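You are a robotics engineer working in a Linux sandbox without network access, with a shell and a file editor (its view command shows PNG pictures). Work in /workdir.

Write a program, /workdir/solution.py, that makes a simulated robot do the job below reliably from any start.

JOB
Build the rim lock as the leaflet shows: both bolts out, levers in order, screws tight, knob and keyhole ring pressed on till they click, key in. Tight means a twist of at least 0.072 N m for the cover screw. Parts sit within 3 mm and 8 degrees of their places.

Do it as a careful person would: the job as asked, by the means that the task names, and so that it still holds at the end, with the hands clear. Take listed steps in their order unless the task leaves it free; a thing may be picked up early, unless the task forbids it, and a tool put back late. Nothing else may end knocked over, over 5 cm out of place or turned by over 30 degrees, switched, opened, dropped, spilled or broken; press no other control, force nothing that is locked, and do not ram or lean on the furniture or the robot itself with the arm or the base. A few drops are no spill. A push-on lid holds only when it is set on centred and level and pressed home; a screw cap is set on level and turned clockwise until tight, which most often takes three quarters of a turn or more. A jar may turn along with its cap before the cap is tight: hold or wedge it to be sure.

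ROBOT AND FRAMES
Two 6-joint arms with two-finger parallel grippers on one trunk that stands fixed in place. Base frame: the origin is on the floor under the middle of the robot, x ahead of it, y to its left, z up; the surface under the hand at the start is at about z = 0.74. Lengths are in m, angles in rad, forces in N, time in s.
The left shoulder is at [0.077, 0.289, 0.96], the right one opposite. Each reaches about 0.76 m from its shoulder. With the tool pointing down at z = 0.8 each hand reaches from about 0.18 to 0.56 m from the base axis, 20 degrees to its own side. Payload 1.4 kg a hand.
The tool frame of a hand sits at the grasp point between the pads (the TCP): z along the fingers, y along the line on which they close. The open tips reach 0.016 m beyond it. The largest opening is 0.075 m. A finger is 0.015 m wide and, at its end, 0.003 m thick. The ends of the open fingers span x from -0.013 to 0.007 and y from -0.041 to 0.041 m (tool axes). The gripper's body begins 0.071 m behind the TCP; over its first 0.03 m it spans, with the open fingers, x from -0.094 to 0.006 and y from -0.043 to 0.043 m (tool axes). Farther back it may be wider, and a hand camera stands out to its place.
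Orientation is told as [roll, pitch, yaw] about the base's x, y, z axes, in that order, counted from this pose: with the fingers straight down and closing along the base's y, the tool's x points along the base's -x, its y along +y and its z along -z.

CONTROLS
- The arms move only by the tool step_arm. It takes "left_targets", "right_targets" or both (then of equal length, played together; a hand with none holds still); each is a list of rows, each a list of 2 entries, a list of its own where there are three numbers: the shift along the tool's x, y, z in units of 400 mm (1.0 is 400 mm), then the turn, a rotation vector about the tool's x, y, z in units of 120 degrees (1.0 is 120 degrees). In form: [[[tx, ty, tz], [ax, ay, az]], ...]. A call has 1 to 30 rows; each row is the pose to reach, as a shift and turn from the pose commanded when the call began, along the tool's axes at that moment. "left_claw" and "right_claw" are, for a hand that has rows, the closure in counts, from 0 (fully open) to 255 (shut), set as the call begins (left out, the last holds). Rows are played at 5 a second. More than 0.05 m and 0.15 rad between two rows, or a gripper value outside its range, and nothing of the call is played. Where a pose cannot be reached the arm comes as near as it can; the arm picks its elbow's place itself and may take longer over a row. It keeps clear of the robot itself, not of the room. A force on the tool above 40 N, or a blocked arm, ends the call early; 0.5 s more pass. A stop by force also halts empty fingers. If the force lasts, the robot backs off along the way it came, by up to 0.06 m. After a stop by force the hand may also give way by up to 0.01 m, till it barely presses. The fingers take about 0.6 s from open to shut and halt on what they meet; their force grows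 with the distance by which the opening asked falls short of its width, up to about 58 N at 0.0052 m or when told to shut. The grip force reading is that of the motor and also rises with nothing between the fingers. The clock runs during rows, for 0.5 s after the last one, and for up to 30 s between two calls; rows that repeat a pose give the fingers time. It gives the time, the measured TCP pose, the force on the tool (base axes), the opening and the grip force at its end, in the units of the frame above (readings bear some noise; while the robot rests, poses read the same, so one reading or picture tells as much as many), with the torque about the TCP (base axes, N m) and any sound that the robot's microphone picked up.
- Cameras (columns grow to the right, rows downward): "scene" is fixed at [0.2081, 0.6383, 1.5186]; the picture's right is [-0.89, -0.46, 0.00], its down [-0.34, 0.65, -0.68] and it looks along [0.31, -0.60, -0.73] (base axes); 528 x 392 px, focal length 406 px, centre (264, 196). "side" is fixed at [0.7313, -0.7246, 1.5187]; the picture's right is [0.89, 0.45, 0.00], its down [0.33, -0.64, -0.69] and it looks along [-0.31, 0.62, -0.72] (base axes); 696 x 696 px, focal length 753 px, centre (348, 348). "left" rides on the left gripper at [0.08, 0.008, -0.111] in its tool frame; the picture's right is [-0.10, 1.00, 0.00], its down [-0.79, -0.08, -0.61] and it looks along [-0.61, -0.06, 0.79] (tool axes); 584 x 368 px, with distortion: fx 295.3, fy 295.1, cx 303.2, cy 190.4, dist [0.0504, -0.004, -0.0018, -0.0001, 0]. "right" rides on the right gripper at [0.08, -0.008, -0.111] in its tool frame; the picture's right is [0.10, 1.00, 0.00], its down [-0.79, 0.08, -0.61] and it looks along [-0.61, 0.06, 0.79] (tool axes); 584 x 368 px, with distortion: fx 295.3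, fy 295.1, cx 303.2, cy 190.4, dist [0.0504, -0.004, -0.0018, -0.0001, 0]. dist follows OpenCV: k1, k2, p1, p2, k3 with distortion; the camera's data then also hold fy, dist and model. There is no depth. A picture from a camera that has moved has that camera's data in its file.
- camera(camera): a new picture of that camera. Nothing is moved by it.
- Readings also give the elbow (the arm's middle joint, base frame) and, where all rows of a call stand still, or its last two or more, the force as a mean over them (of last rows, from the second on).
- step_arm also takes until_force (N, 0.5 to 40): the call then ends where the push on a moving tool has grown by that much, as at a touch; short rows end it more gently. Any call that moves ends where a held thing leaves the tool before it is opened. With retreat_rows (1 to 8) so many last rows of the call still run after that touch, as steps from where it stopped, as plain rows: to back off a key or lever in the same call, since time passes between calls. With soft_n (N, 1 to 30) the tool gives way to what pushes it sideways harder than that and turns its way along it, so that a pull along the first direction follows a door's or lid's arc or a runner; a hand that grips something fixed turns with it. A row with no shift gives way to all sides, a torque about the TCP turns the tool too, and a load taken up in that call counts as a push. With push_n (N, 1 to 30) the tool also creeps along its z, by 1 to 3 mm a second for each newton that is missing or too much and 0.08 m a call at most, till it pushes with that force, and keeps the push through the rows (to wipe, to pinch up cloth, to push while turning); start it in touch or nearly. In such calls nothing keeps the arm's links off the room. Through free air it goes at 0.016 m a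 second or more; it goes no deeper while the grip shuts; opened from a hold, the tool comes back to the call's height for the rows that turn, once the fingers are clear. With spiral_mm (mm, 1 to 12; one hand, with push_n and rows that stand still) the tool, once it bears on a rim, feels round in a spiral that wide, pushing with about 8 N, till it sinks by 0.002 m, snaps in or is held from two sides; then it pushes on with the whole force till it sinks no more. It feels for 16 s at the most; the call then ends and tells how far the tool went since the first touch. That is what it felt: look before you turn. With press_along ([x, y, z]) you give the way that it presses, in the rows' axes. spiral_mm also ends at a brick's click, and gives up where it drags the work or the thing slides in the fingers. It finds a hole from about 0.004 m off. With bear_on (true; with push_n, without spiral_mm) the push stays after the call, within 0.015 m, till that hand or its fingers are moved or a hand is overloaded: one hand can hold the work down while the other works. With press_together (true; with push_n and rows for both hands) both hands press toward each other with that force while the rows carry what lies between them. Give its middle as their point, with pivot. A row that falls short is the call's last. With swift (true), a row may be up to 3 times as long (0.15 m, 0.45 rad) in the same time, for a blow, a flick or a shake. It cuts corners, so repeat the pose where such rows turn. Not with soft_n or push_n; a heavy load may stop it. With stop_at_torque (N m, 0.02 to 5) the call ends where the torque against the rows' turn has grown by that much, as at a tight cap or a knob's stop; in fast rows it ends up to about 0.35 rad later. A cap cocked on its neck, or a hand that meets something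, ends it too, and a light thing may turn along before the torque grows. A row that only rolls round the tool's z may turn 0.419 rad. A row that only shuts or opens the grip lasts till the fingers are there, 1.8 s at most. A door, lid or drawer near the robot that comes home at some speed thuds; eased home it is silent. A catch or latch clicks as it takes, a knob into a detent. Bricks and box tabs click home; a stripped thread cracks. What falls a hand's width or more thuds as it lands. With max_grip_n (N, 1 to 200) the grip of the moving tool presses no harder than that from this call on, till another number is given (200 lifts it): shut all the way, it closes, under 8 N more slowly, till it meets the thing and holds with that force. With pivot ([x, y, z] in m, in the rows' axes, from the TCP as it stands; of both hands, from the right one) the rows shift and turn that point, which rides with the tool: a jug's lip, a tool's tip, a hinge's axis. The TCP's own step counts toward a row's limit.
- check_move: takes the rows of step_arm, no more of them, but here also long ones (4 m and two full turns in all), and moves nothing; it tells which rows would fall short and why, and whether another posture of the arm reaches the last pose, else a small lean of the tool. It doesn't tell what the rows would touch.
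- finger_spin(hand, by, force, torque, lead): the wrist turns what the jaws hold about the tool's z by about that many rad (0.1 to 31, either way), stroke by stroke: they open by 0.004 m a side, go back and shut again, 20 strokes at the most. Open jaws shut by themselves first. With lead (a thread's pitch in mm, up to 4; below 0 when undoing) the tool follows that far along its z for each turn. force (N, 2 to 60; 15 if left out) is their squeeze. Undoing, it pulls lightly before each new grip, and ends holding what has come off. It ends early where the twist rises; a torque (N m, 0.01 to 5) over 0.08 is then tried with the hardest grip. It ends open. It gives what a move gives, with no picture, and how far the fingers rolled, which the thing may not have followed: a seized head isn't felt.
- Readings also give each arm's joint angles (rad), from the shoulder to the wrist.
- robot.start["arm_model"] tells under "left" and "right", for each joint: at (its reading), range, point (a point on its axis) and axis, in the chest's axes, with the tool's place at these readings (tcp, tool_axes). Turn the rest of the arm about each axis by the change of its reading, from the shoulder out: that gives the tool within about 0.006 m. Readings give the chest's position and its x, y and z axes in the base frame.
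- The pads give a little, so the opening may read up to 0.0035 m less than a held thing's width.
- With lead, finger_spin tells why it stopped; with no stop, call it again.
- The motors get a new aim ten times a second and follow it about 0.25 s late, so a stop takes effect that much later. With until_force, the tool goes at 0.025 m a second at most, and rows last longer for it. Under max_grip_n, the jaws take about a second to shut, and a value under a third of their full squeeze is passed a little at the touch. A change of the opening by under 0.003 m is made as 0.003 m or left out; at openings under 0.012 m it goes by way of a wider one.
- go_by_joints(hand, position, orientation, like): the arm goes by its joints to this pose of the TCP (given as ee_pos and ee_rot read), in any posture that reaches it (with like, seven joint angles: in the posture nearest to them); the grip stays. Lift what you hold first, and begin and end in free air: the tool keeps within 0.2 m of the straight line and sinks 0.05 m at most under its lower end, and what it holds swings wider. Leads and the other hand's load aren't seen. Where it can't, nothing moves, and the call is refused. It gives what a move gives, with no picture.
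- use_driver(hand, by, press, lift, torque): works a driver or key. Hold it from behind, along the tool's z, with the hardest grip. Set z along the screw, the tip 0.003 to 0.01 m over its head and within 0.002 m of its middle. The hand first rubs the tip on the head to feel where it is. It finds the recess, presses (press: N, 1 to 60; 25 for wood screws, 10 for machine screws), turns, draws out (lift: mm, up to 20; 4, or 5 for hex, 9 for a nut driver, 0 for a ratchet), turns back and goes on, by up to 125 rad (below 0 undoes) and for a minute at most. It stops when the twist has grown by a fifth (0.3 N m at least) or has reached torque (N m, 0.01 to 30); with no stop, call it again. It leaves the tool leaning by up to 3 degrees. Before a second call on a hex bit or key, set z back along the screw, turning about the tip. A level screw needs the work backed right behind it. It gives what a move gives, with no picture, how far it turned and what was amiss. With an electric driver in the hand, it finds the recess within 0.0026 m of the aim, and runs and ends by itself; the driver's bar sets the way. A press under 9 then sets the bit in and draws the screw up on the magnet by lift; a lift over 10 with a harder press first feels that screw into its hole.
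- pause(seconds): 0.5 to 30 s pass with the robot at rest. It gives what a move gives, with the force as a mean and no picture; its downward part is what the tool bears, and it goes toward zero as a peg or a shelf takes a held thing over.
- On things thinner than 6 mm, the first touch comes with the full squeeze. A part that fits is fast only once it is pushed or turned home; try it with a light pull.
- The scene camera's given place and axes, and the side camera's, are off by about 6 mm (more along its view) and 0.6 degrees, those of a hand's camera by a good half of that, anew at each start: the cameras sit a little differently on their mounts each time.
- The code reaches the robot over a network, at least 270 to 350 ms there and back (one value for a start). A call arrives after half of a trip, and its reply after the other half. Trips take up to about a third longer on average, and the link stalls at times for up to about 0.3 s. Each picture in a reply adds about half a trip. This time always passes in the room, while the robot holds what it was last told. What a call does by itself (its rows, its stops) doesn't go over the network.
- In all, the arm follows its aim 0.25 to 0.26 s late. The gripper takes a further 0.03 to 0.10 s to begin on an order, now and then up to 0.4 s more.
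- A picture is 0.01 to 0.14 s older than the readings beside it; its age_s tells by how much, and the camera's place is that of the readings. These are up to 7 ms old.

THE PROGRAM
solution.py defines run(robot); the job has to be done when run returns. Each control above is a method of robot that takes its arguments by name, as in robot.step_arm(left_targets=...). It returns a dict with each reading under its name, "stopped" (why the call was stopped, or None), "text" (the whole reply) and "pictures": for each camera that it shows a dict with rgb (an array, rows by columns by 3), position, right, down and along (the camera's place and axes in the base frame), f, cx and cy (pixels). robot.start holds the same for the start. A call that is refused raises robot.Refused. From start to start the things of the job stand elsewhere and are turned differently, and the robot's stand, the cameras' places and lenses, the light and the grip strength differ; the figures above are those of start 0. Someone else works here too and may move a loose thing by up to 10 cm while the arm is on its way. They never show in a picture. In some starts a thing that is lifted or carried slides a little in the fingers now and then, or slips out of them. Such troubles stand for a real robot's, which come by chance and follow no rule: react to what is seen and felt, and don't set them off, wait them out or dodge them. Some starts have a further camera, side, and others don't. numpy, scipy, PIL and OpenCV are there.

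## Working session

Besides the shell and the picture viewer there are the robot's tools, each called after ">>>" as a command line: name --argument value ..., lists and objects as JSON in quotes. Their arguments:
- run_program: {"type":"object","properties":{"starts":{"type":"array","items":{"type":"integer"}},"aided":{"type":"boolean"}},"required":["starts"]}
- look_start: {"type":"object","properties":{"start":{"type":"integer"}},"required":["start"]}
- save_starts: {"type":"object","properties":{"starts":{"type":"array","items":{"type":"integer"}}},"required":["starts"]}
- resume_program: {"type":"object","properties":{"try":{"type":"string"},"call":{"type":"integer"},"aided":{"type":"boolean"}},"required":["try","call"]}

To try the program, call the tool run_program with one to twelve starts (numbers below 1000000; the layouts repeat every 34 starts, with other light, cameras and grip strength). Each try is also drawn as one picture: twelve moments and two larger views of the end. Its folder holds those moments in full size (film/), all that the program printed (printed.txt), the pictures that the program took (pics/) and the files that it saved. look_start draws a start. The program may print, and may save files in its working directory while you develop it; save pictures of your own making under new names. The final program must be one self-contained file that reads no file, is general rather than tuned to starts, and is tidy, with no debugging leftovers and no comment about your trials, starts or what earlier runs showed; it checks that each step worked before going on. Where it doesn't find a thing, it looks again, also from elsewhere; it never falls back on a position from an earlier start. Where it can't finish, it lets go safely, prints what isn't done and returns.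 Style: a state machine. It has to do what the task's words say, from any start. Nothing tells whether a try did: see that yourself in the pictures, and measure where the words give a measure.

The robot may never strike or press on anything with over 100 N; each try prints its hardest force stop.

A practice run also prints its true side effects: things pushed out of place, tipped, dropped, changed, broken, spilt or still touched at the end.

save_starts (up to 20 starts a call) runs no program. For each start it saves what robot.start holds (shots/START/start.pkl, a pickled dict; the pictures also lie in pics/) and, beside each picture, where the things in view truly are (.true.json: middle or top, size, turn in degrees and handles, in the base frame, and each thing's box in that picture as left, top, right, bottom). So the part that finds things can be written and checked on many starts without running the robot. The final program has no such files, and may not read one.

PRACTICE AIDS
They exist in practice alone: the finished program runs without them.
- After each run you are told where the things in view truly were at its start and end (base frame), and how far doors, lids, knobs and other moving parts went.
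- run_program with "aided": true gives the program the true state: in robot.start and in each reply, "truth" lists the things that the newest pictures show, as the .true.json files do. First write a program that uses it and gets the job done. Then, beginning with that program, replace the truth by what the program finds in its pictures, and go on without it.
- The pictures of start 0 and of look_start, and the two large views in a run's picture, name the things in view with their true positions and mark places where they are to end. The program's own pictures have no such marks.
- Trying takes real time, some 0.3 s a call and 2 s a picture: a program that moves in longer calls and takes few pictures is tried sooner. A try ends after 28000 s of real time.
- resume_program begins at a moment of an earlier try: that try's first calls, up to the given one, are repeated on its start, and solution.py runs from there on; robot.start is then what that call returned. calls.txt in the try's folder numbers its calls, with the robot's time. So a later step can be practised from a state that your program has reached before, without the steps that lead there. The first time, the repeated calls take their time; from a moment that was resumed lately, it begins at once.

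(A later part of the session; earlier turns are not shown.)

```bash
cd /workdir && wc -l src/*.py && cat src/a_head.py && cat src/e_kin.py && cat src/f_arm.py
```

```text
    97 src/a_head.py
   271 src/b_shape.py
    85 src/c_shapes.py
   125 src/d_view.py
    71 src/d_wfit.py
   147 src/e_find.py
    65 src/e_kin.py
   371 src/f_arm.py
   213 src/g_parts.py
    84 src/h_calib.py
   194 src/i_bench.py
   248 src/j_plan.py
   106 src/k_hold.py
   191 src/k_hunt.py
    69 src/k_screw.py
   270 src/l_job.py
  2607 total
"""Builds the rim lock with two arms, guided by the hand cameras.

Lengths are in millimetres and poses are 4x4 matrices in the robot's base frame.
"""
import functools
import itertools
import re
from dataclasses import dataclass, field

import cv2
import numpy as np
from scipy import ndimage
from scipy.spatial import ConvexHull
from scipy.spatial.transform import Rotation

TABLE = 740.0
X, Y, Z = np.eye(3)
HAND_DOWN = np.diag([-1.0, 1.0, -1.0])


class Setback(Exception):
    """A step did not work out; the state machine may try it again."""


# ---------------------------------------------------------------- poses

def unit(v):
    return v / (np.linalg.norm(v, axis=-1, keepdims=True) + 1e-12)


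def rot(vector):
    return Rotation.from_rotvec(vector).as_matrix()


def turn(axis, degrees):
    return rot(np.asarray(axis) * np.radians(degrees))


def rotvec(matrix):
    return Rotation.from_matrix(matrix).as_rotvec()


def pose(p=(0, 0, 0), r=None):
    t = np.eye(4)
    t[:3, 3] = p
    if r is not None:
        t[:3, :3] = r
    return t


def flat(x, y, z, yaw=0.0):
    return pose((x, y, z), turn(Z, yaw))


def inv(t):
    return pose(-t[:3, :3].T @ t[:3, 3], t[:3, :3].T)


def apply(t, points):
    return np.asarray(points) @ t[:3, :3].T + t[:3, 3]


def apply_each(poses, points):
    return points @ np.swapaxes(poses[..., :3, :3], -1, -2) + poses[..., None, :3, 3]


def shifted(t, by):
    return pose(t[:3, 3] + by, t[:3, :3])


def nudged(t, twist, about):
    """Shifts t by twist[:3] and turns it by twist[3:] round the point `about`."""
    r = rot(twist[3:])
    return pose(about + twist[:3] + r @ (t[:3, 3] - about), r @ t[:3, :3])


def twist_between(a, b, point):
    """The shift of a point of a thing, and its turn, as it goes from pose a to pose b."""
    return np.r_[apply(b, point) - apply(a, point), rotvec(b[:3, :3] @ a[:3, :3].T)]


def angle_between(a, b):
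    return np.degrees(np.linalg.norm(rotvec(a[:3, :3] @ b[:3, :3].T)))


def heading(v):
    return np.degrees(np.arctan2(v[1], v[0]))


def steps(limit, step):
    return np.arange(-int(limit / step), int(limit / step) + 1) * step


def sigmas(shift, degrees):
    return np.r_[np.ones(3) * shift, np.radians(np.ones(3) * degrees)]



# ---------------------------------------------------------------- arm geometry

def spun(axis, angles):
    """Poses that turn about the x, y or z axis (0, 1 or 2) by an array of angles."""
    i, j = (axis + 1) % 3, (axis + 2) % 3
    t = np.tile(np.eye(4), (*np.shape(angles), 1, 1))
    t[..., i, i] = t[..., j, j] = np.cos(angles)
    t[..., j, i] = np.sin(angles)
    t[..., i, j] = -t[..., j, i]
    return t


class Linkage:
    """Kinematics of one arm. At zero the upper arm stands, the forearm is level and the hand hangs."""
    AXES = (2, 1, 1, 1, 0, 2)
    STRETCHED = 0.2 - np.pi / 2

    def __init__(self, model, chest):
        moving = [0, 1, 3, 4, 5, 6]
        at, limits, axes, points = (np.array(model[k])[moving] for k in ("at", "range", "axis", "point"))
        points = (points + chest) * 1000
        tool = pose((np.array(model["tcp"]) + chest) * 1000, Rotation.from_matrix(model["tool_axes"]).as_matrix().T)
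        wrist = points[4] + axes[4] * ((points[5] - points[4]) @ axes[4])
        self.base = np.r_[points[0, :2], points[1, 2]]
        self.lengths = np.linalg.norm(np.diff([self.base, *points[1:4], wrist], axis=0), axis=1)
        self.wrist = apply(inv(tool), wrist)
        offset, upper, fore, drop = self.lengths
        self.links = [pose(self.base), pose(X * offset), pose(Z * upper), pose(X * fore), pose(-Z * drop), pose()]
        self.flange = inv(pose(self.wrist, HAND_DOWN))
        start = self.joints(tool)
        signs = np.sign([frame[:3, k] @ axis for frame, k, axis in zip(self.frames(start), self.AXES, axes)])
        self.limits = np.sort(start[:, None] + signs[:, None] * (limits - at[:, None]))

    def frames(self, joints):
        """The pose of each link, and last that of the tool."""
        frames = [np.eye(4)]
        for link, axis, angle in zip(self.links, self.AXES, np.moveaxis(joints, -1, 0)):
            frames.append(frames[-1] @ link @ spun(axis, angle))
        return frames[1:] + [frames[-1] @ self.flange]

    def tool(self, joints):
        return self.frames(joints)[-1]

    def joints(self, tool):
        """Joint angles for tool poses; NaN where the arm is too short."""
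        offset, upper, fore, drop = self.lengths
        x, y, z = np.moveaxis(tool[..., :3, :3] @ self.wrist + tool[..., :3, 3] - self.base, -1, 0)
        yaw = np.arctan2(y, x)
        m = spun(2, -yaw)[..., :3, :3] @ tool[..., :3, :3] @ HAND_DOWN
        pitch = np.arctan2(m[..., 0, 2], m[..., 2, 2])
        out, up = np.hypot(x, y) - offset + drop * np.sin(pitch), z + drop * np.cos(pitch)
        span = np.hypot(out, up)
        with np.errstate(invalid="ignore"):
            shoulder = np.arctan2(out, up) - np.arccos((upper ** 2 + span ** 2 - fore ** 2) / (2 * upper * span))
            elbow = np.arcsin((upper ** 2 + fore ** 2 - span ** 2) / (2 * upper * fore))
            side = -np.arcsin(m[..., 1, 2])
        return np.stack([yaw, shoulder, elbow, pitch - shoulder - elbow, side,
                         np.arctan2(m[..., 1, 0], m[..., 1, 1])], -1)

    def leeway(self, joints):
        """Degrees left to the nearest joint limit or to the stretched elbow."""
        room = np.minimum(joints - self.limits[:, 0], self.limits[:, 1] - joints)
        room[..., 2] = np.minimum(room[..., 2], (joints[..., 2] - self.STRETCHED) / 2)
        return np.degrees(np.nan_to_num(room.min(-1), nan=-1.0))

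# ---------------------------------------------------------------- one arm

def hand_points(opening):
    """Points on the fingers, palm, wrist and camera, in the tool's frame."""
    points = []
    for z in (16, 14, 11, 8, 4, 0, -5, -11, -18, -26, -37, -50):
        back, front, inner, outer = (np.interp(-z, -FINGER[:, 0], column) for column in FINGER.T[1:])
        points += [(x, side * (opening / 2 + y), z) for x in np.linspace(back, front, 5 if z > 6 else 7)
                   for y in (inner, outer) for side in (1, -1)]
    points += itertools.product(np.linspace(-94, 9, 6), np.linspace(-48, 48, 6), [-55])
    points += itertools.product((-94, -44, 9), (-48, 48), (-80, -105))
    points += itertools.product((-85, -44, -5), (-38, 38), (-140, -200))
    points += itertools.product((40, 74, 102), (-20, 20), (-104, -132))
    return np.array(points)


def hand_shapes(opening):
    return [(FINGERS[side], pose((0, side * opening / 2, 0))) for side in (1, -1)] + [(PALM, pose())]


def platform_gap(points):
    """How far points stay from the platform that the arms stand on."""
    return np.maximum(points[..., 0] - 160, points[..., 2] - 860)


def glide(start, end, stride=30.0, with_start=False):
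    """Evenly spaced poses on the straight way from start to end."""
    shift, swing = end[:3, 3] - start[:3, 3], rotvec(end[:3, :3] @ start[:3, :3].T)
    count = int(max(np.linalg.norm(shift) / stride, np.linalg.norm(swing) / 0.1)) + 1
    return [nudged(start, np.r_[shift, swing] * k / count, start[:3, 3]) for k in range(not with_start, count + 1)]


def way_in(tools):
    """The direction from which the open hand comes to a thing that lies on the bench."""
    return unit(Z - 2 * tools[..., :3, 2])


def camera_pose(picture):
    axes = np.array([picture["right"], picture["down"], picture["along"]]).T
    return pose(np.array(picture["position"]) * 1000, Rotation.from_matrix(axes).as_matrix())


class Uncharted:
    """What is taken for granted about the bench until it has been surveyed."""
    HEADROOM = 90

    def roof(self, points):
        return TABLE + 35

    def leaflet_gap(self, points):
        return LEAFLET_FOOT + LEAFLET_SLOPE * (points[..., 2] - TABLE) - points[..., 0]


class Arm:
    """Moves one hand in true coordinates and takes its pictures.

    The motors' readings are off by a constant angle and a little sag at each joint, and the
    camera and the shoulder sit a little off their mounts. `errors` holds all that once it has
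    been measured. The first joint also has some play, which is kept track of as it turns.
    """
    SAFE_HEIGHT = TABLE + 125
    LAG = np.array([2.2, 4.3, 1.5, 1.0, 3.7, 3.3]) / 1000
    ERROR_DOUBT = np.r_[np.radians([2.0] * 6), 5e-5, 8e-5, 2e-4, 2e-4, sigmas(0.8, 0.3), sigmas(5, 0.7)]
    PLAY = 0.0015
    STIFFNESS = np.array([80, 80, 80, 10, 10, 10]) * 1000.0
    ATTITUDES = [turn(Z, yaw) @ turn(Y, -tilt) @ turn(X, lean) @ HAND_DOWN
                 for yaw in range(-165, 180, 15) for tilt in (-20, -10, 0, 10, 20, 30) for lean in (-15, 0, 15)]

    def __init__(self, robot, side):
        self.robot, self.side = robot, side
        self.sign = 1 if side == "left" else -1
        self.linkage = Linkage(robot.start["arm_model"][side], np.array(robot.start["chest position"]))
        self.swing, self.play_taken, self.clicked = 0.0, 0.0, False
        self.take(robot.start)
        self.lose_aim()
        self.mount = inv(self.reading) @ camera_pose(robot.start["pictures"][side])
        self.errors = np.zeros(len(self.ERROR_DOUBT))
        self.lag, self.load, self.droop = np.zeros(6), np.zeros((0, 3)), np.zeros(6)
        self.ground = Uncharted()

    def take(self, reply):
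        """Keeps the readings of a reply."""
        orientation = Rotation.from_euler("xyz", reply[f"{self.side}_ee_rot"]).as_matrix() @ HAND_DOWN
        reading = pose(np.array(reply[f"{self.side}_ee_pos"]) * 1000, orientation)
        swing = self.linkage.joints(reading)[0]
        self.swing, self.play_taken = swing, np.clip(self.play_taken + self.swing - swing, -self.PLAY, self.PLAY)
        self.reading = nudged(reading, np.r_[0, 0, 0, Z * self.play_taken], self.linkage.base)
        self.opening = reply[f"{self.side}_opening"] * 1000
        self.clicked |= bool(re.search("heard:.*(snap|click)", reply["text"]))
        self.reply = reply

    # ---- readings and true poses

    def camera(self, reading, errors):
        joints = self.linkage.joints(reading)
        frames = self.linkage.frames(joints)
        weight = apply(reading, (-44, 0, -110))
        levers = [np.cross(f[:3, k], f[:3, 3] - weight)[2] for f, k in zip(frames[1:5], Linkage.AXES[1:5])]
        joints += errors[:6] + np.r_[0, errors[6:10] * levers, 0]
        camera = self.linkage.tool(joints) @ self.mount @ pose(errors[10:13], rot(errors[13:16]))
        return nudged(camera, errors[16:], self.linkage.base)

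    def true_pose(self, reading):
        return self.camera(reading, self.errors) @ inv(self.mount)

    @property
    def tool(self):
        return self.true_pose(self.reading)

    def rough_joints(self, tools):
        shoulder = nudged(pose(), self.errors[16:], self.linkage.base)
        mount = self.mount @ pose(self.errors[10:13], rot(self.errors[13:16]))
        return self.linkage.joints(inv(shoulder) @ tools @ self.mount @ inv(mount)) - self.errors[:6]

    def leeway(self, tools):
        return self.linkage.leeway(self.rough_joints(tools))

    def reading_for(self, tool):
        if self.leeway(tool) < -3:
            raise Setback(f"a pose is out of the {self.side} arm's reach")
        reading = self.linkage.tool(self.rough_joints(tool))
        return reading @ inv(self.true_pose(reading)) @ tool

    # ---- moves

    def lose_aim(self):
        self.aim, self.aim_known = self.reading, False

    def try_play(self, aims, **options):
        """Commands a row of poses, given as the motors read them, and tells whether it was played to its end."""
        for chunk in np.array_split(np.array(aims), (len(aims) - 1) // 30 + 1):
            rows = [[list(s[:3, 3] / 400), list(np.degrees(rotvec(s[:3, :3])) / 120)] for s in inv(self.aim) @ chunk]
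            self.take(self.robot.step_arm(**{f"{self.side}_targets": rows}, **options))
            for turned in np.nan_to_num(np.diff(self.linkage.joints(np.array([self.aim, *chunk])), axis=0)):
                self.lag = np.clip(self.lag + turned, -self.LAG, self.LAG)
            self.aim = chunk[-1]
            if self.reply["stopped"] or "out of reach" in self.reply["text"]:
                self.lose_aim()
                return False
        return True

    def play(self, aims, **options):
        if not self.try_play(aims, **options):
            raise Setback(self.reply["stopped"] or f"the {self.side} hand fell short of a pose")

    def aim_for(self, target, start):
        """The aim that ends on a pose when coming from `start`: past it by as much as friction and load hold back."""
        joints, before = (self.linkage.joints(reading) for reading in (self.reading_for(target), start))
        return self.linkage.tool(joints + np.nan_to_num(self.LAG * np.tanh((joints - before) / 0.004)) + self.droop)

    def move(self, target, stride=15.0):
        self.play(glide(self.aim, self.aim_for(target, self.reading), stride))

    def as_read(self, way):
        """A true direction as the motors read it here."""
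        return np.linalg.solve((np.array([self.true_pose(shifted(self.reading, axis))[:3, 3] for axis in (X, Y, Z)])
                                - self.tool[:3, 3]).T, way)

    def lower(self, depth, way=Z):
        self.play(glide(self.aim, shifted(self.aim, -depth * self.as_read(way)), 3.0))

    def aside(self):
        return turn(Z, np.degrees(self.swing) + 60) @ X * 4

    def hop(self, landing, height=4.0, way=Z):
        """Rises, and comes down on a new aim. It always swings in the same way, which makes the friction repeat."""
        up = self.as_read(way)
        self.play([*glide(shifted(self.aim, up * height), shifted(landing, up * height + self.aside()), 15.0, True),
                   *glide(shifted(landing, up * (height + 2)), landing, 3.0, True)])

    def settle(self, target, within=1.0, point=(0, 0, 0), way=Z):
        """Hops onto a pose in free air, and again with a corrected aim, until a point of the tool lies that near its place."""
        landing = self.aim_for(target, shifted(self.reading_for(target), 6 * way + self.aside()))
        for _ in range(4):
            self.hop(landing, way=way)
            miss = twist_between(self.tool, target, point)
            if np.linalg.norm(miss[:3]) > 12:
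                break
            if np.linalg.norm(miss[:3] - 0.6 * way * (miss[:3] @ way)) < within and np.linalg.norm(miss[3:]) < 0.012:
                return
            landing = nudged(self.aim, miss * (0.9, 0.9, 0.9, 0.6, 0.6, 0.6), apply(self.aim, point))
        if np.linalg.norm(miss[:3]) > 4:
            raise Setback(f"something is in the way of the {self.side} hand")

    def land(self, target, way, height, touch=False):
        """Lines the fingertips up at some height before a pose, and goes straight on to it, or till they touch there."""
        tips = 16 * Z
        self.settle(shifted(target, height * way), 0.7, tips, way)
        self.lower((apply(self.tool, tips) - apply(target, tips)) @ way + touch, way)
        if (short := (self.tool - target)[2, 3] + touch) > 1.2:
            self.lower(min(short, 2.5))

    def strain(self, point):
        """How far the aim lies beyond where a point of the tool has got to."""
        return apply(self.aim, point) - apply(self.reading, point)

    def compliance(self):
        """By how much each joint's aim has to lead for every newton that the fingertips press straight down."""
        tips, down = apply(self.reading, 10 * Z), -self.as_read(Z)
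        frames = self.linkage.frames(self.linkage.joints(self.reading))
        return np.array([np.cross(f[:3, k], tips - f[:3, 3]) @ down for f, k in zip(frames, Linkage.AXES)]) / self.STIFFNESS

    def press(self):
        """Presses straight down, harder and harder, till something clicks or the robot will press no more."""
        start, compliance = self.aim, self.compliance()
        for force in (6, 10, 14, 18, 22, 26, 30, 33, 40):
            aim = self.linkage.tool(self.linkage.joints(start) + compliance * force)
            if not self.try_play(glide(self.aim, aim, 6.0) + [aim] * 2):
                return
            if self.clicked:
                break
        self.play(glide(self.aim, start, 10.0))

    def drag(self, by):
        """Bears lightly on what the fingertips touch, and draws it along."""
        start, self.droop = self.tool, 3.0 * self.compliance()
        self.move(start)
        self.move(shifted(start, by), 5.0)
        self.unload()
        self.move(shifted(self.tool, 20 * Z))

    def outline(self, joints):
        """Where the points of the hand and of its load truly are at some joint angles."""
        return apply(self.true_pose(self.linkage.tool(joints)), np.vstack([hand_points(self.opening), self.load]))

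    def lifted(self, joints, rise, back):
        """Joint angles with the tool that much higher and nearer. At its limits the arm draws in and the wrist gives way."""
        inward = -turn(Z, np.degrees(joints[0])) @ X
        options = self.linkage.joints(np.array([shifted(self.linkage.tool(joints), Z * rise + inward * (back + by))
                                                for by in np.linspace(0, rise, 8)]))
        bent = np.nan_to_num(options[:, 2], nan=-np.pi) > min(joints[2], self.linkage.STRETCHED + 0.06) - 1e-6
        chosen = options[bent.argmax()] if bent.any() else joints
        return np.clip(chosen, self.linkage.limits[:, 0] + 0.02, self.linkage.limits[:, 1] - 0.02)

    def route(self, start, end, level):
        """Joint angles for the way up, across and down. The hand and its load cross above a level, clear of the leaflet."""
        def climb(joints, back=0.0):
            rise = max(0.0, level - self.outline(joints)[:, 2].min())
            return [self.lifted(joints, by, back) for by in np.linspace(0, rise, int(rise / 20) + 2)]

        def leaflet_gap(way):
            return min(self.ground.leaflet_gap(self.outline(joints)).min() for joints in way)

        up, down = climb(start), climb(end)
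        sweep = np.linspace(up[-1], down[-1], int(np.abs(down[-1] - up[-1]).max() / 0.09) + 2)
        for back in range(0, 200, 30):
            across = [climb(joints, back)[-1] for joints in sweep]
            if leaflet_gap(across) > min(20, leaflet_gap([up[-1], down[-1]]) - 4):
                break
        return up, across, down[::-1]

    def travel(self, target):
        """Goes to a pose in free air, no higher than it takes to clear what lies beneath the way."""
        start, end = self.linkage.joints(self.reading), self.linkage.joints(self.reading_for(target))
        points = np.vstack([self.outline(joints) for joints in self.route(start, end, self.SAFE_HEIGHT)[1]])
        spare = (points[:, 2] - self.ground.roof(points)).min() - self.ground.HEADROOM
        up, across, down = self.route(start, end, self.SAFE_HEIGHT - max(spare, 0))
        if not self.aim_known:
            self.follow(self.linkage.tool(np.array(up)))
            self.regain_aim()
            up = up[-1:]
        self.follow(self.linkage.tool(np.array([*up[1:], *across, *down]) + self.droop))
        if len(self.load):
            self.weigh()

    def weigh(self):
        """Measures, in free air, by how much the load pulls the joints down."""
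        behind = np.nan_to_num(self.linkage.joints(self.aim) - self.linkage.joints(self.reading) - self.lag)
        self.droop = behind - np.clip(behind, -self.LAG, self.LAG)

    def unload(self):
        self.load, self.droop = np.zeros((0, 3)), np.zeros(6)

    def follow(self, poses):
        self.play([aim for a, b in zip([self.aim, *poses], poses) for aim in glide(a, b, 40.0)])

    def regain_aim(self):
        """Commands an absolute pose, so that the relative rows count from a known one."""
        angles = Rotation.from_matrix(self.aim[:3, :3] @ HAND_DOWN).as_euler("xyz")
        self.take(self.robot.go_by_joints(hand=self.side, position=list(self.aim[:3, 3] / 1000),
                                          orientation=list(angles)))
        self.aim_known = True

    def set_opening(self, width, force=200):
        claw = int(np.clip(round(255 * (1 - width / WIDEST)), 0, 255))
        for play in (self.try_play, self.play):
            if play([self.aim] * (4 if force > 8 else 8), max_grip_n=force, **{f"{self.side}_claw": claw}):
                break

    def open_wide(self):
        if self.opening < WIDEST - 1:
            self.set_opening(WIDEST)

    def withdraw(self):
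        """Lets go of whatever the fingers may have caught, and takes them back and up as far as that can be done."""
        self.unload()
        self.try_play(glide(self.aim, self.reading))
        self.set_opening(self.opening + 4)
        self.try_play(glide(self.aim, shifted(self.reading, 30 * way_in(self.reading)), 8.0))

    @property
    def rest(self):
        return pose((230, self.sign * 400, 960), turn(Z, self.sign * 20) @ HAND_DOWN)

    @property
    def parked(self):
        return np.linalg.norm((self.tool - self.rest)[:3, 3]) < 40

    def park(self):
        if not self.parked:
            self.travel(self.rest)

    # ---- pictures

    def place(self, view):
        """Sets the camera's pose and the hand's shapes of a picture by the present calibration."""
        view.camera = self.camera(view.reading, self.errors)
        view.hand = [(shape, inv(self.mount) @ where) for shape, where in view.shapes]

    def look(self):
        self.take(self.robot.pause(seconds=0.5))
        view = View(self.robot.camera(camera=self.side)["pictures"][self.side])
        view.arm, view.reading, view.shapes = self, self.reading, hand_shapes(self.opening)
        self.place(view)
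        return view

    def find_eye(self, pictures):
        """Measures where the camera sits on the hand, from the mean of some pictures of the open fingers."""
        hand = pose(Z * 2 * TABLE)
        view = View(dict(pictures[0], rgb=np.mean([picture["rgb"] for picture in pictures], axis=0)), hand @ self.mount)
        match = Match([view], open_jaws(self.sign))
        jaws = match.search(hand, view.camera, steps(9, 0.6), steps(9, 0.6), steps(15, 1.5), [0], [0], [0])
        jaws = match.refine(jaws, view.camera, sigmas(4, 0.2), (2.5, 2, 1.5, 1, 0.7, 0.7, 0.7))
        self.mount = inv(jaws) @ view.camera

    def vantages(self, spot, distances):
        """Reachable poses from which the camera has a spot in plain sight, and how poor each view is."""
        sight = self.mount[:3, :3] @ unit(np.array([0, -0.27, 1]))
        tools = np.array([pose(spot - r @ (self.mount[:3, 3] + sight * d), r) for d in distances for r in self.ATTITUDES])
        slants = np.degrees(np.arccos(-tools[:, 2, :3] @ sight))
        flaws = np.maximum(slants, 22) + np.repeat(distances, len(self.ATTITUDES)) / 8 - min(distances) / 8
        ok = self.leeway(tools) > 5
        points = apply_each(tools[ok], hand_points(WIDEST)[::3])
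        ok[ok] = ((points[..., 2] > self.ground.roof(points) + 35) & (self.ground.leaflet_gap(points) > 15)
                  & (platform_gap(points) > 25)).all(1)
        return tools[ok], flaws[ok]

    def effort(self, tools):
        """Degrees by which the busiest joint has to turn to get to each pose."""
        return np.degrees(np.abs(self.rough_joints(tools) - self.linkage.joints(self.reading)).max(-1))

    def look_at(self, spot, distances):
        tools, flaws = self.vantages(spot, distances)
        if not len(tools):
            raise Setback(f"the {self.side} camera cannot be brought to a place")
        self.travel(tools[np.argmin(flaws + 0.25 * self.effort(tools))])
        return self.look()

    def stereo(self, spot, distances):
        """Two poses that see a spot from well apart, and how poor the pair is."""
        tools, flaws = self.vantages(spot, distances)
        if not len(tools):
            return np.inf, []
        sights = unit(apply_each(tools, self.mount[None, :3, 3])[:, 0] - spot)
        some = np.argsort(flaws + 0.05 * self.effort(tools))[:400]
        apart = np.degrees(np.arccos(np.clip(sights[some] @ sights[some].T, -1, 1)))
        joints = np.degrees(self.rough_joints(tools[some]))
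        costs = (flaws[some, None] + flaws[some] + 1.5 * np.maximum(32 - apart, 0)
                 + 0.05 * np.abs(joints[:, None] - joints).max(-1))
        return costs.min(), tools[some[list(np.unravel_index(costs.argmin(), costs.shape))]]
```

```bash
cd /workdir && cat src/k_hold.py && cat src/g_parts.py
```

```text
# ---------------------------------------------------------------- a part in a hand

def clipped(vector, length):
    return vector * min(1.0, length / (np.linalg.norm(vector) + 1e-9))


def track(match, guess, frame, doubt, *searches):
    """Score and pose of a thing that most likely lies at the guess, but may have moved within some ranges."""
    spreads = (1.5, 1, 0.7, 0.7)
    near = match.refine(guess, frame, doubt, spreads)
    best = match.score(near), near
    bar = 1.15 * best[0] + 0.03
    for ranges in searches:
        far = match.refine(match.search(guess, frame, *ranges), frame, 3 * doubt, spreads)
        if (score := match.score(far)) > bar:
            best, bar = (score, far), score
    return best


class Hold:
    """A part between the fingers of one hand."""
    PRELOAD = 5.0
    SPOTS = np.dstack(np.meshgrid(steps(4, 0.25), steps(4, 0.25)))
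    BELIEF = 1 / (1 + (SPOTS ** 2).sum(-1) / 3) ** 2

    def __init__(self, bench, arm, part, grip, where):
        """Shuts the fingers on a part that is at `where`."""
        self.bench, self.arm, self.part, self.grip = bench, arm, part, grip
        off = inv(arm.tool) @ where @ grip.tool
        self.in_hand = self.seat = pose(off[:3, 3] * (1, 0, 1), rot(rotvec(off[:3, :3]) * Y)) @ inv(grip.tool)
        arm.clicked = part.fast = False
        arm.load = apply(self.in_hand, part.shape.some(200))
        if grip.width < 13:
            arm.set_opening(0, 3)
        arm.set_opening(0)

    @property
    def where(self):
        return self.arm.tool @ self.in_hand

    @property
    def firm(self):
        return max(0.85 * self.grip.width - 3, 0.6) < self.arm.opening < self.grip.width + 2

    def tool_for(self, where):
        return where @ inv(self.in_hand)

    def inspect(self, view):
        """Measures how the part sits in the fingers, starting from where it was last seen to come to rest."""
        tool, where = self.arm.tool, self.arm.tool @ self.seat
        up = (where[:3, :3] @ self.part.home[2, :3]) if self.grip.final else Z
        frame = pose(apply(tool, Z * 10), np.c_[unit(np.cross(tool[:3, 1], up)), tool[:3, 1],
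                                                unit(np.cross(np.cross(tool[:3, 1], up), tool[:3, 1]))])
        score, where = track(self.bench.match([view], self.part, where), where, frame, sigmas((0.7, 0.4, 0.6), (0.7, 1.5, 1.5)),
                             (steps(6, 1), steps(1, 1), steps(6, 2), [0], steps(12, 2), steps(2, 2)),
                             (steps(2, 1), steps(1, 1), steps(2, 2), [0], steps(6, 2), steps(20, 1)))
        self.in_hand = inv(tool) @ where
        shift, angle = self.part.apart(self.seat, self.in_hand)
        if shift > 1.5 or angle > 2.5:
            self.seat = self.in_hand
        self.arm.load = apply(self.in_hand, self.part.shape.some(200))
        self.part.where = None
        return score

    def bring(self, where, within):
        self.arm.settle(self.tool_for(where), within, apply(self.in_hand, self.part.tip))

    def offset(self, goal):
        return apply(self.where, self.part.tip) - apply(goal, self.part.tip)

    def sink(self, goal, slack):
        """Lets the part down by stages, with a light load, and tells whether it got down to the goal."""
        arm, tip = self.arm, apply(self.in_hand, self.part.tip)
        height, before = self.offset(goal)[2], np.inf
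        while height > 0.3 and before - height > 1.2:
            arm.lower(arm.strain(tip)[2] - slack + min(height + 2, self.PRELOAD))
            height, before = self.offset(goal)[2], height
        return height < self.part.enough - self.part.drop

    def feel_in(self, goal, taps=20):
        """Sinks the part to the goal. Where it lands on a rim, it taps about for the way in."""
        arm, tip = self.arm, apply(self.in_hand, self.part.tip)
        slack, belief = arm.strain(tip)[2], self.BELIEF.copy()
        seated = self.sink(goal, slack)
        for _ in range(taps):
            if seated:
                break
            landed = self.offset(goal)
            belief *= 1 - 0.8 * np.exp(-((self.SPOTS - landed[:2]) ** 2).sum(-1) / 0.6)
            spot = self.SPOTS.reshape(-1, 2)[ndimage.gaussian_filter(belief, 1.5).argmax()]
            arm.hop(shifted(arm.aim, np.r_[clipped(spot - landed[:2], 2.5), 0]), self.PRELOAD + 4)
            seated = self.offset(goal)[2] < max(landed[2] - 1.5, self.part.enough - self.part.drop) and self.sink(goal, slack)
        return seated

    def let_go(self, way):
        """Opens the fingers as far as there is room, and takes them away."""
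        arm = self.arm
        self.part.where, self.part.fast = self.where, arm.clicked
        arm.play([arm.reading] * 2)
        openings = np.minimum(self.grip.width + np.arange(RELEASE, 12, 1.5), WIDEST)
        room = gaps(hand_at(arm.tool[None], openings), self.bench.others(self.part)).min(1)
        arm.set_opening(openings[np.argmax(np.minimum(room, (openings - self.grip.width) / 2))])
        arm.unload()
        arm.move(shifted(arm.tool, way), 8.0)


# ---------------------------------------------------------------- the parts and how to hold them

PAD = np.array([(x, 0, z) for z in np.arange(16, -12, -0.25) for x in np.arange(-27, 5.6, 0.25)
                if x >= -5.2 - (16 - z) * 0.8])
TILTS = steps(60, 7.5)
SPINS = [flat(0, 0, 0, yaw) for yaw in range(0, 360, 15)]


@dataclass
class Grip:
    tool: np.ndarray    # the tool's pose in the part's frame
    width: float
    slack: float        # how much wider than that the fingers come to it
    cost: float
    final: bool         # the part can be put home in this grip


def pinches(point, across, width, beyond, cost=0.0, final=True, down=-Z, tilts=TILTS, leans=(0,), slack=8.0):
    """Grips that close along `across` on a point, with the fingertips that far beyond it."""
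    grips = []
    for tilt in tilts:
        r = turn(Y, tilt)
        depths = PAD @ r[2]
        spot = PAD[np.abs(depths - depths.max() + beyond) < 0.2].mean(0)
        for y, lean in itertools.product((across, -across), leans):
            axes = np.c_[np.cross(y, down), y, down] @ turn(X, lean)
            grips.append(Grip(pose(point - axes @ r @ spot, axes @ r), width, slack,
                              cost + (lean / 12) ** 2, final and not lean))
    return grips


def round_about(point, width, beyond, yaws, cost=0.0):
    return [grip for yaw in yaws for grip in pinches(point, turn(Z, yaw) @ X, width, beyond, cost)]


def any_way(point, across, width, beyond, cost=1.0, down=-Z):
    """Grips from all sides on a line through a part. They only serve to carry it."""
    return [grip for quarter in range(4) for grip in pinches(point, across, width, beyond, cost, False,
                                                             turn(across, 90 * quarter) @ down, steps(45, 15), (-15, 0, 15))]


def askew(point, width, beyond, down):
    """Grips on a lying rod that bring it round as the fingers close."""
    return [grip for skew in (-40, -20, 20, 40)
            for grip in pinches(point, turn(down, skew) @ X, width, beyond, 1.5 + (skew / 25) ** 2, False, down,
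                                steps(45, 15), (-15, 0, 15), 10 + abs(skew) / 4)]


def lying(shape, rotation=np.eye(3), height=0.0):
    """The pose in which a shape, so turned, rests with its middle over the origin."""
    corners = np.vstack(shape.corners) @ rotation.T
    low, high = corners.min(0), corners.max(0)
    return pose((*-(low + high)[:2] / 2, height - low[2]), rotation)


@dataclass(eq=False)
class Thing:
    """Something on the bench, and how to know it in a picture."""
    name: str
    shape: Shape
    colour: str
    rests: list = None          # poses in which it may lie, the likeliest first
    mark: Shape = None          # the piece of it that has the colour, if not all
    ground: str = "table"       # what is seen round that piece; None for anything else
    cue: str = "shade"          # what shows its edges best against the table
    rock: float = 0.0           # mm and degrees by which it may lie off its resting pose
    twins: list = None          # turns that leave it as it was
    where: np.ndarray = None
    tumbled: bool = False       # it lies in none of its resting poses
    dismissed: list = field(default_factory=list)

    def __post_init__(self):
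        self.rests = self.rests or [lying(self.shape)]
        self.twins = np.array(self.twins or [pose()])

    @property
    def middle(self):
        return apply(self.where, self.shape.centre)

    @property
    def looseness(self):
        """The spread of its pose, in base axes, about a fair guess of where it lies."""
        return sigmas((5, 5, self.rock or 0.3), (self.rock or 0.2, self.rock or 0.2, 8))

    @property
    def least_score(self):
        """The share of its edges that has to show for it to count as seen."""
        return 0.15 if self.colour == "steel" else 0.28

    def nearest_rest(self, where):
        """The resting pose that is nearest to a fitted one."""
        rest, twin = min(itertools.product(self.rests, self.twins), key=lambda pair: np.linalg.norm(
            (pair[0][2] - (where @ pair[1])[2] + (0, 0, 0, TABLE)) * (50, 50, 50, 1)))
        turned = (where @ twin)[:3, :3] @ rest[:3, :3].T
        place = flat(0, 0, TABLE, heading(turned[:2, 0] + turned[1::-1, 1] * (1, -1))) @ rest @ inv(twin)
        return shifted(place, (apply(where, self.shape.centre) - apply(place, self.shape.centre)) * (1, 1, 0))

    def rests_at(self, where, within):
        """Tells whether a pose is within about so many mm of a resting one."""
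        shift, angle = self.apart(where, self.nearest_rest(where))
        return shift < within + self.rock and angle < within * (2 + 40 / self.shape.radius) + self.rock

    def at_rest(self, where):
        return where if self.rock or self.tumbled else self.nearest_rest(where)

    def lay(self, where, within):
        """Takes it to lie at a pose, or in the nearest resting pose if that is within so many mm."""
        self.tumbled = not self.rests_at(where, within)
        self.where = self.at_rest(where)

    def is_round(self, where):
        return len(self.twins) >= len(SPINS) and abs(where[2, 2]) > 0.9

    def apart(self, a, b):
        """By how many mm and degrees two poses of it differ."""
        shift = np.linalg.norm(twist_between(a, b, self.shape.centre)[:3])
        if len(self.twins) >= len(SPINS):
            cosine = a[:3, 2] @ b[:3, 2]
            return shift, np.degrees(np.arccos(min(1.0, abs(cosine) if self.shape in (SPRING, RING) else cosine)))
        return shift, min(angle_between(a @ twin, b) for twin in self.twins)


@dataclass(eq=False)
class Part(Thing):
    """A piece of the lock, and how it goes in."""
    home: np.ndarray = None     # its pose in the case's frame
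    entry: float = 0.0          # how far above its home it begins to be guided
    drop: float = 0.0           # how far above its home the fingers may stop
    enough: float = 1.3         # up to this far above its home it counts as in
    tip: tuple = (0, 0, 0)      # the point of it that has the least room going in
    grips: list = None
    finish: str = None          # "screw" or "press", if it has to be made fast
    failed_grips: list = field(default_factory=list)
    fast: bool = False
    fitted: bool = False

    def is_in(self, home):
        """Tells whether it has gone into its place, whether or not it has been made fast."""
        shift = twist_between(home, self.where, self.shape.centre)
        return np.hypot(*shift[:2]) < 2.4 and -2.5 < shift[2] < self.enough + 0.8 and self.apart(home, self.where)[1] < 6.5

    def shunned(self, tools):
        """An extra cost on the grips that are like one that has failed."""
        return sum(1.5 * np.exp(((tools[:, :3, :3] * t[:3, :3]).sum((1, 2)) - 3) * 4) for t in self.failed_grips)


def fixtures():
    return (Thing("case", CASE, "dark", [pose()], mark=Shape(box(-75, 75, -56, 56, 8, RIM)), ground="warm"),
            Thing("lever rack", RACK, "warm"), Thing("spindle stand", STAND, "warm"))


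def works():
    """The parts that go into the case, in the leaflet's order."""
    yield Part("deadbolt", DEADBOLT, "warm", home=pose((*PIVOT, FLOOR)), entry=19, tip=(30, 0, 0),
               grips=pinches((78, 0, 9), Y, 24, 3) + pinches((101, 0, 10), Y, 24, 2, 1)
               + pinches((88.5, 0, 10), X, 36.1, 4, 0.3) + any_way((80, 0, 8), Y, 24, 3)
               + any_way((80, 0, 8), Z, 16, 3, down=Y) + any_way((35, 0, 1.5), Y, 20, 2, 2))
    tail = Shape(Prism(arc(0, 0, 9.5, 98, 262) + [(31, -13.8), (31, 10), (20.3, 12.3)], 0, 3))
    flat_grips = (pinches((42, 0, 1.5), Y, 28, 2.3) + pinches((42, 0, 1.5), Y, 28, 1.3, 0.5)
                  + pinches((12.4, 0, 1.5), X, 43.8, 1.3, 3, False, slack=4.5)
                  + pinches((60, 0, 1.5), X, 8, 1.3, 3.5, False, slack=4.5)
                  + any_way((42, 0, 1.5), Y, 28, 2.5, 2) + any_way((55, 0, 1.5), Y, 28, 1.5, 2)
                  + any_way((0, 0, 1.5), Y, 19.2, 1.5, 2) + any_way((20, 0, 1.5), Z, 3, 0.5, 2, Y))
    for k, colour in enumerate(("red", "yellow", "green", "blue", "white")):
        yield Part(f"{colour} lever", LEVER, colour, [lying(LEVER, height=14), lying(LEVER)], tail, None,
                   home=pose((*PIVOT, 15 + 3 * k)), entry=16 - 3 * k, drop=0.3, enough=1.6, grips=flat_grips)
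    yield Part("latch", LATCH, "warm", home=pose((-55.5, LATCH_LINE, FLOOR)), entry=19, tip=(85, 0, 0),
               grips=pinches((66, 0, 1.8), Y, 10, 1.8, 0.5) + pinches((127.5, 7, 11), X, 34, 2.5, 0.5)
               + any_way((119, 0, 8), Y, 20, 3, 0.5) + any_way((119, 0, 8), Z, 16, 3, down=Y)
               + any_way((85, 0, 1.8), Y, 10, 1.8))
    yield Part("follower", FOLLOWER, "warm", home=flat(*HUB, FLOOR, -90), entry=9,
               grips=round_about((0, 0, 15.3), 17.8, 2.7, range(0, 180, 15), 0.4)
               + round_about((0, 0, 13), 17.8, 4, range(60, 121, 15)) + any_way((0, 0, 9), Y, 17.8, 3)
               + any_way((0, 0, 9), Z, 18, 3, down=Y) + any_way((23, 0, 9.5), Y, 7, 2.5, 2))
    yield Part("spring", SPRING, "steel", [lying(SPRING, turn(Y, 90), 0.4)], cue="tint",
               twins=[spin @ pose(r=turn(X, flip)) for spin in SPINS[::2] for flip in (0, 180)],
               home=pose((40.5, LATCH_LINE, 21.5), turn(Y, 90)), entry=12.5, drop=2, enough=3.3,
               grips=pinches((0, 0, 0), Y, 12, 2.5, down=X) + pinches((0, 0, 0), Y, 12, 2.5, 0.7, down=X, slack=4.5)
               + any_way((0, 0, 8), Y, 12, 3) + pinches((0, 0, 0), Z, 27, 3.5, 2, False, down=X))


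def trim():
    """The cover and what goes onto it, in the leaflet's order."""
    yield Part("cover", COVER, "dark", [lying(COVER, height=8)], rock=12, home=pose((0, 0, RIM)), entry=4.3, tip=(-46, 0, 0),
               grips=[grip for off in steps(75, 15) for grip in round_about((*HUB, 9), 23.8, 5, [22 + off], (off / 35) ** 2)])
    level = turn(X, 79.5) @ -Z
    by_head = (pinches((0, 0, 15.9), X, 8.8, 3.5, tilts=[0]) + pinches((0, 0, 15.9), X, 8.8, 4, 1, down=level)
               + pinches((0, 0, 6.5), X, 4.9, 2.4, 0.5, False, level, leans=(-15, 0, 15))
               + pinches((0, 0, 15.9), X, 8.8, 2.5, 1.2, False, level, leans=(-20, -10, 10, 20))
               + askew((0, 0, 7), 4.9, 2.4, level))
    for name, hole in zip(("first", "second"), SCREW_HOLES):
        yield Part(f"{name} screw", SCREW, "steel", [lying(SCREW, turn(X, -79.5))], cue="tint", twins=SPINS,
                   home=pose((*hole, LID - 14)), entry=14, drop=10, enough=12, grips=by_head, finish="screw")
    yield Part("spindle", SPINDLE, "steel", twins=SPINS[::6], home=flat(*HUB, FLOOR), entry=33.5,
               grips=round_about((0, 0, 47), 7.7, 7, range(0, 90, 15)) + pinches((0, 0, 49), X, 7.7, 3.5, 1, down=Y)
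               + any_way((0, 0, 20), X, 8, 3.5))
    yield Part("rose", ROSE, "warm", twins=SPINS, home=pose((*HUB, LID)), entry=11.5,
               grips=pinches((0, 0, 1.2), X, 46, 1.2) + pinches((0, 0, 1.2), X, 46, 3, 1, False, Z)
               + pinches((0, 0, 1.2), X, 46, 3, 2, False, Y))
    yield Part("keyhole ring", RING, "warm", twins=[spin @ flip for spin in SPINS for flip in (pose(), pose(9 * Z, turn(X, 180)))],
               home=pose((*RING_SEAT, LID)), entry=4.2, enough=2.5, finish="press",
               grips=pinches((0, 0, 6.3), X, 32, 3.2) + pinches((0, 0, 4.5), X, 32, 3, 1, False, Y))
    yield Part("knob", KNOB, "white", twins=SPINS, home=pose((*HUB, 45.5)), entry=20.5, enough=15, finish="press",
               grips=pinches((0, 0, 32.3), X, 48.8, 10) + any_way((0, 0, 32.3), X, 48.8, 8) + any_way((0, 0, 8), X, 22.4, 4)
               + [grip for slope, width in ((30, 45.2), (45, 41.3), (60, 36.9)) for grip in pinches(
                   (0, 0, 32.3), turn(Y, slope) @ X, width, 8, slope / 12, False, turn(Y, slope) @ -Z, steps(75, 7.5))])
    level = turn(X, 97) @ -Z
    yield Part("key", KEY, "steel", [lying(KEY, turn(X, -97))], cue="tint", home=pose((*KEYHOLE, FLOOR)), entry=26,
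               grips=pinches((0, 0, 76), Y, 3.6, 13) + pinches((0, 0, 73.5), X, 32, 7, 0.5)
               + [grip for z in (38, 26) for grip in pinches((0, 0, z), X, 6, 4, (38 - z) / 12, False, level, leans=steps(30, 10))]
               + askew((0, 0, 38), 6, 4, level) + any_way((0, 0, 38), X, 6, 3, 1.5) + any_way((0, 0, 38), Y, 6, 3, 1.5))
```

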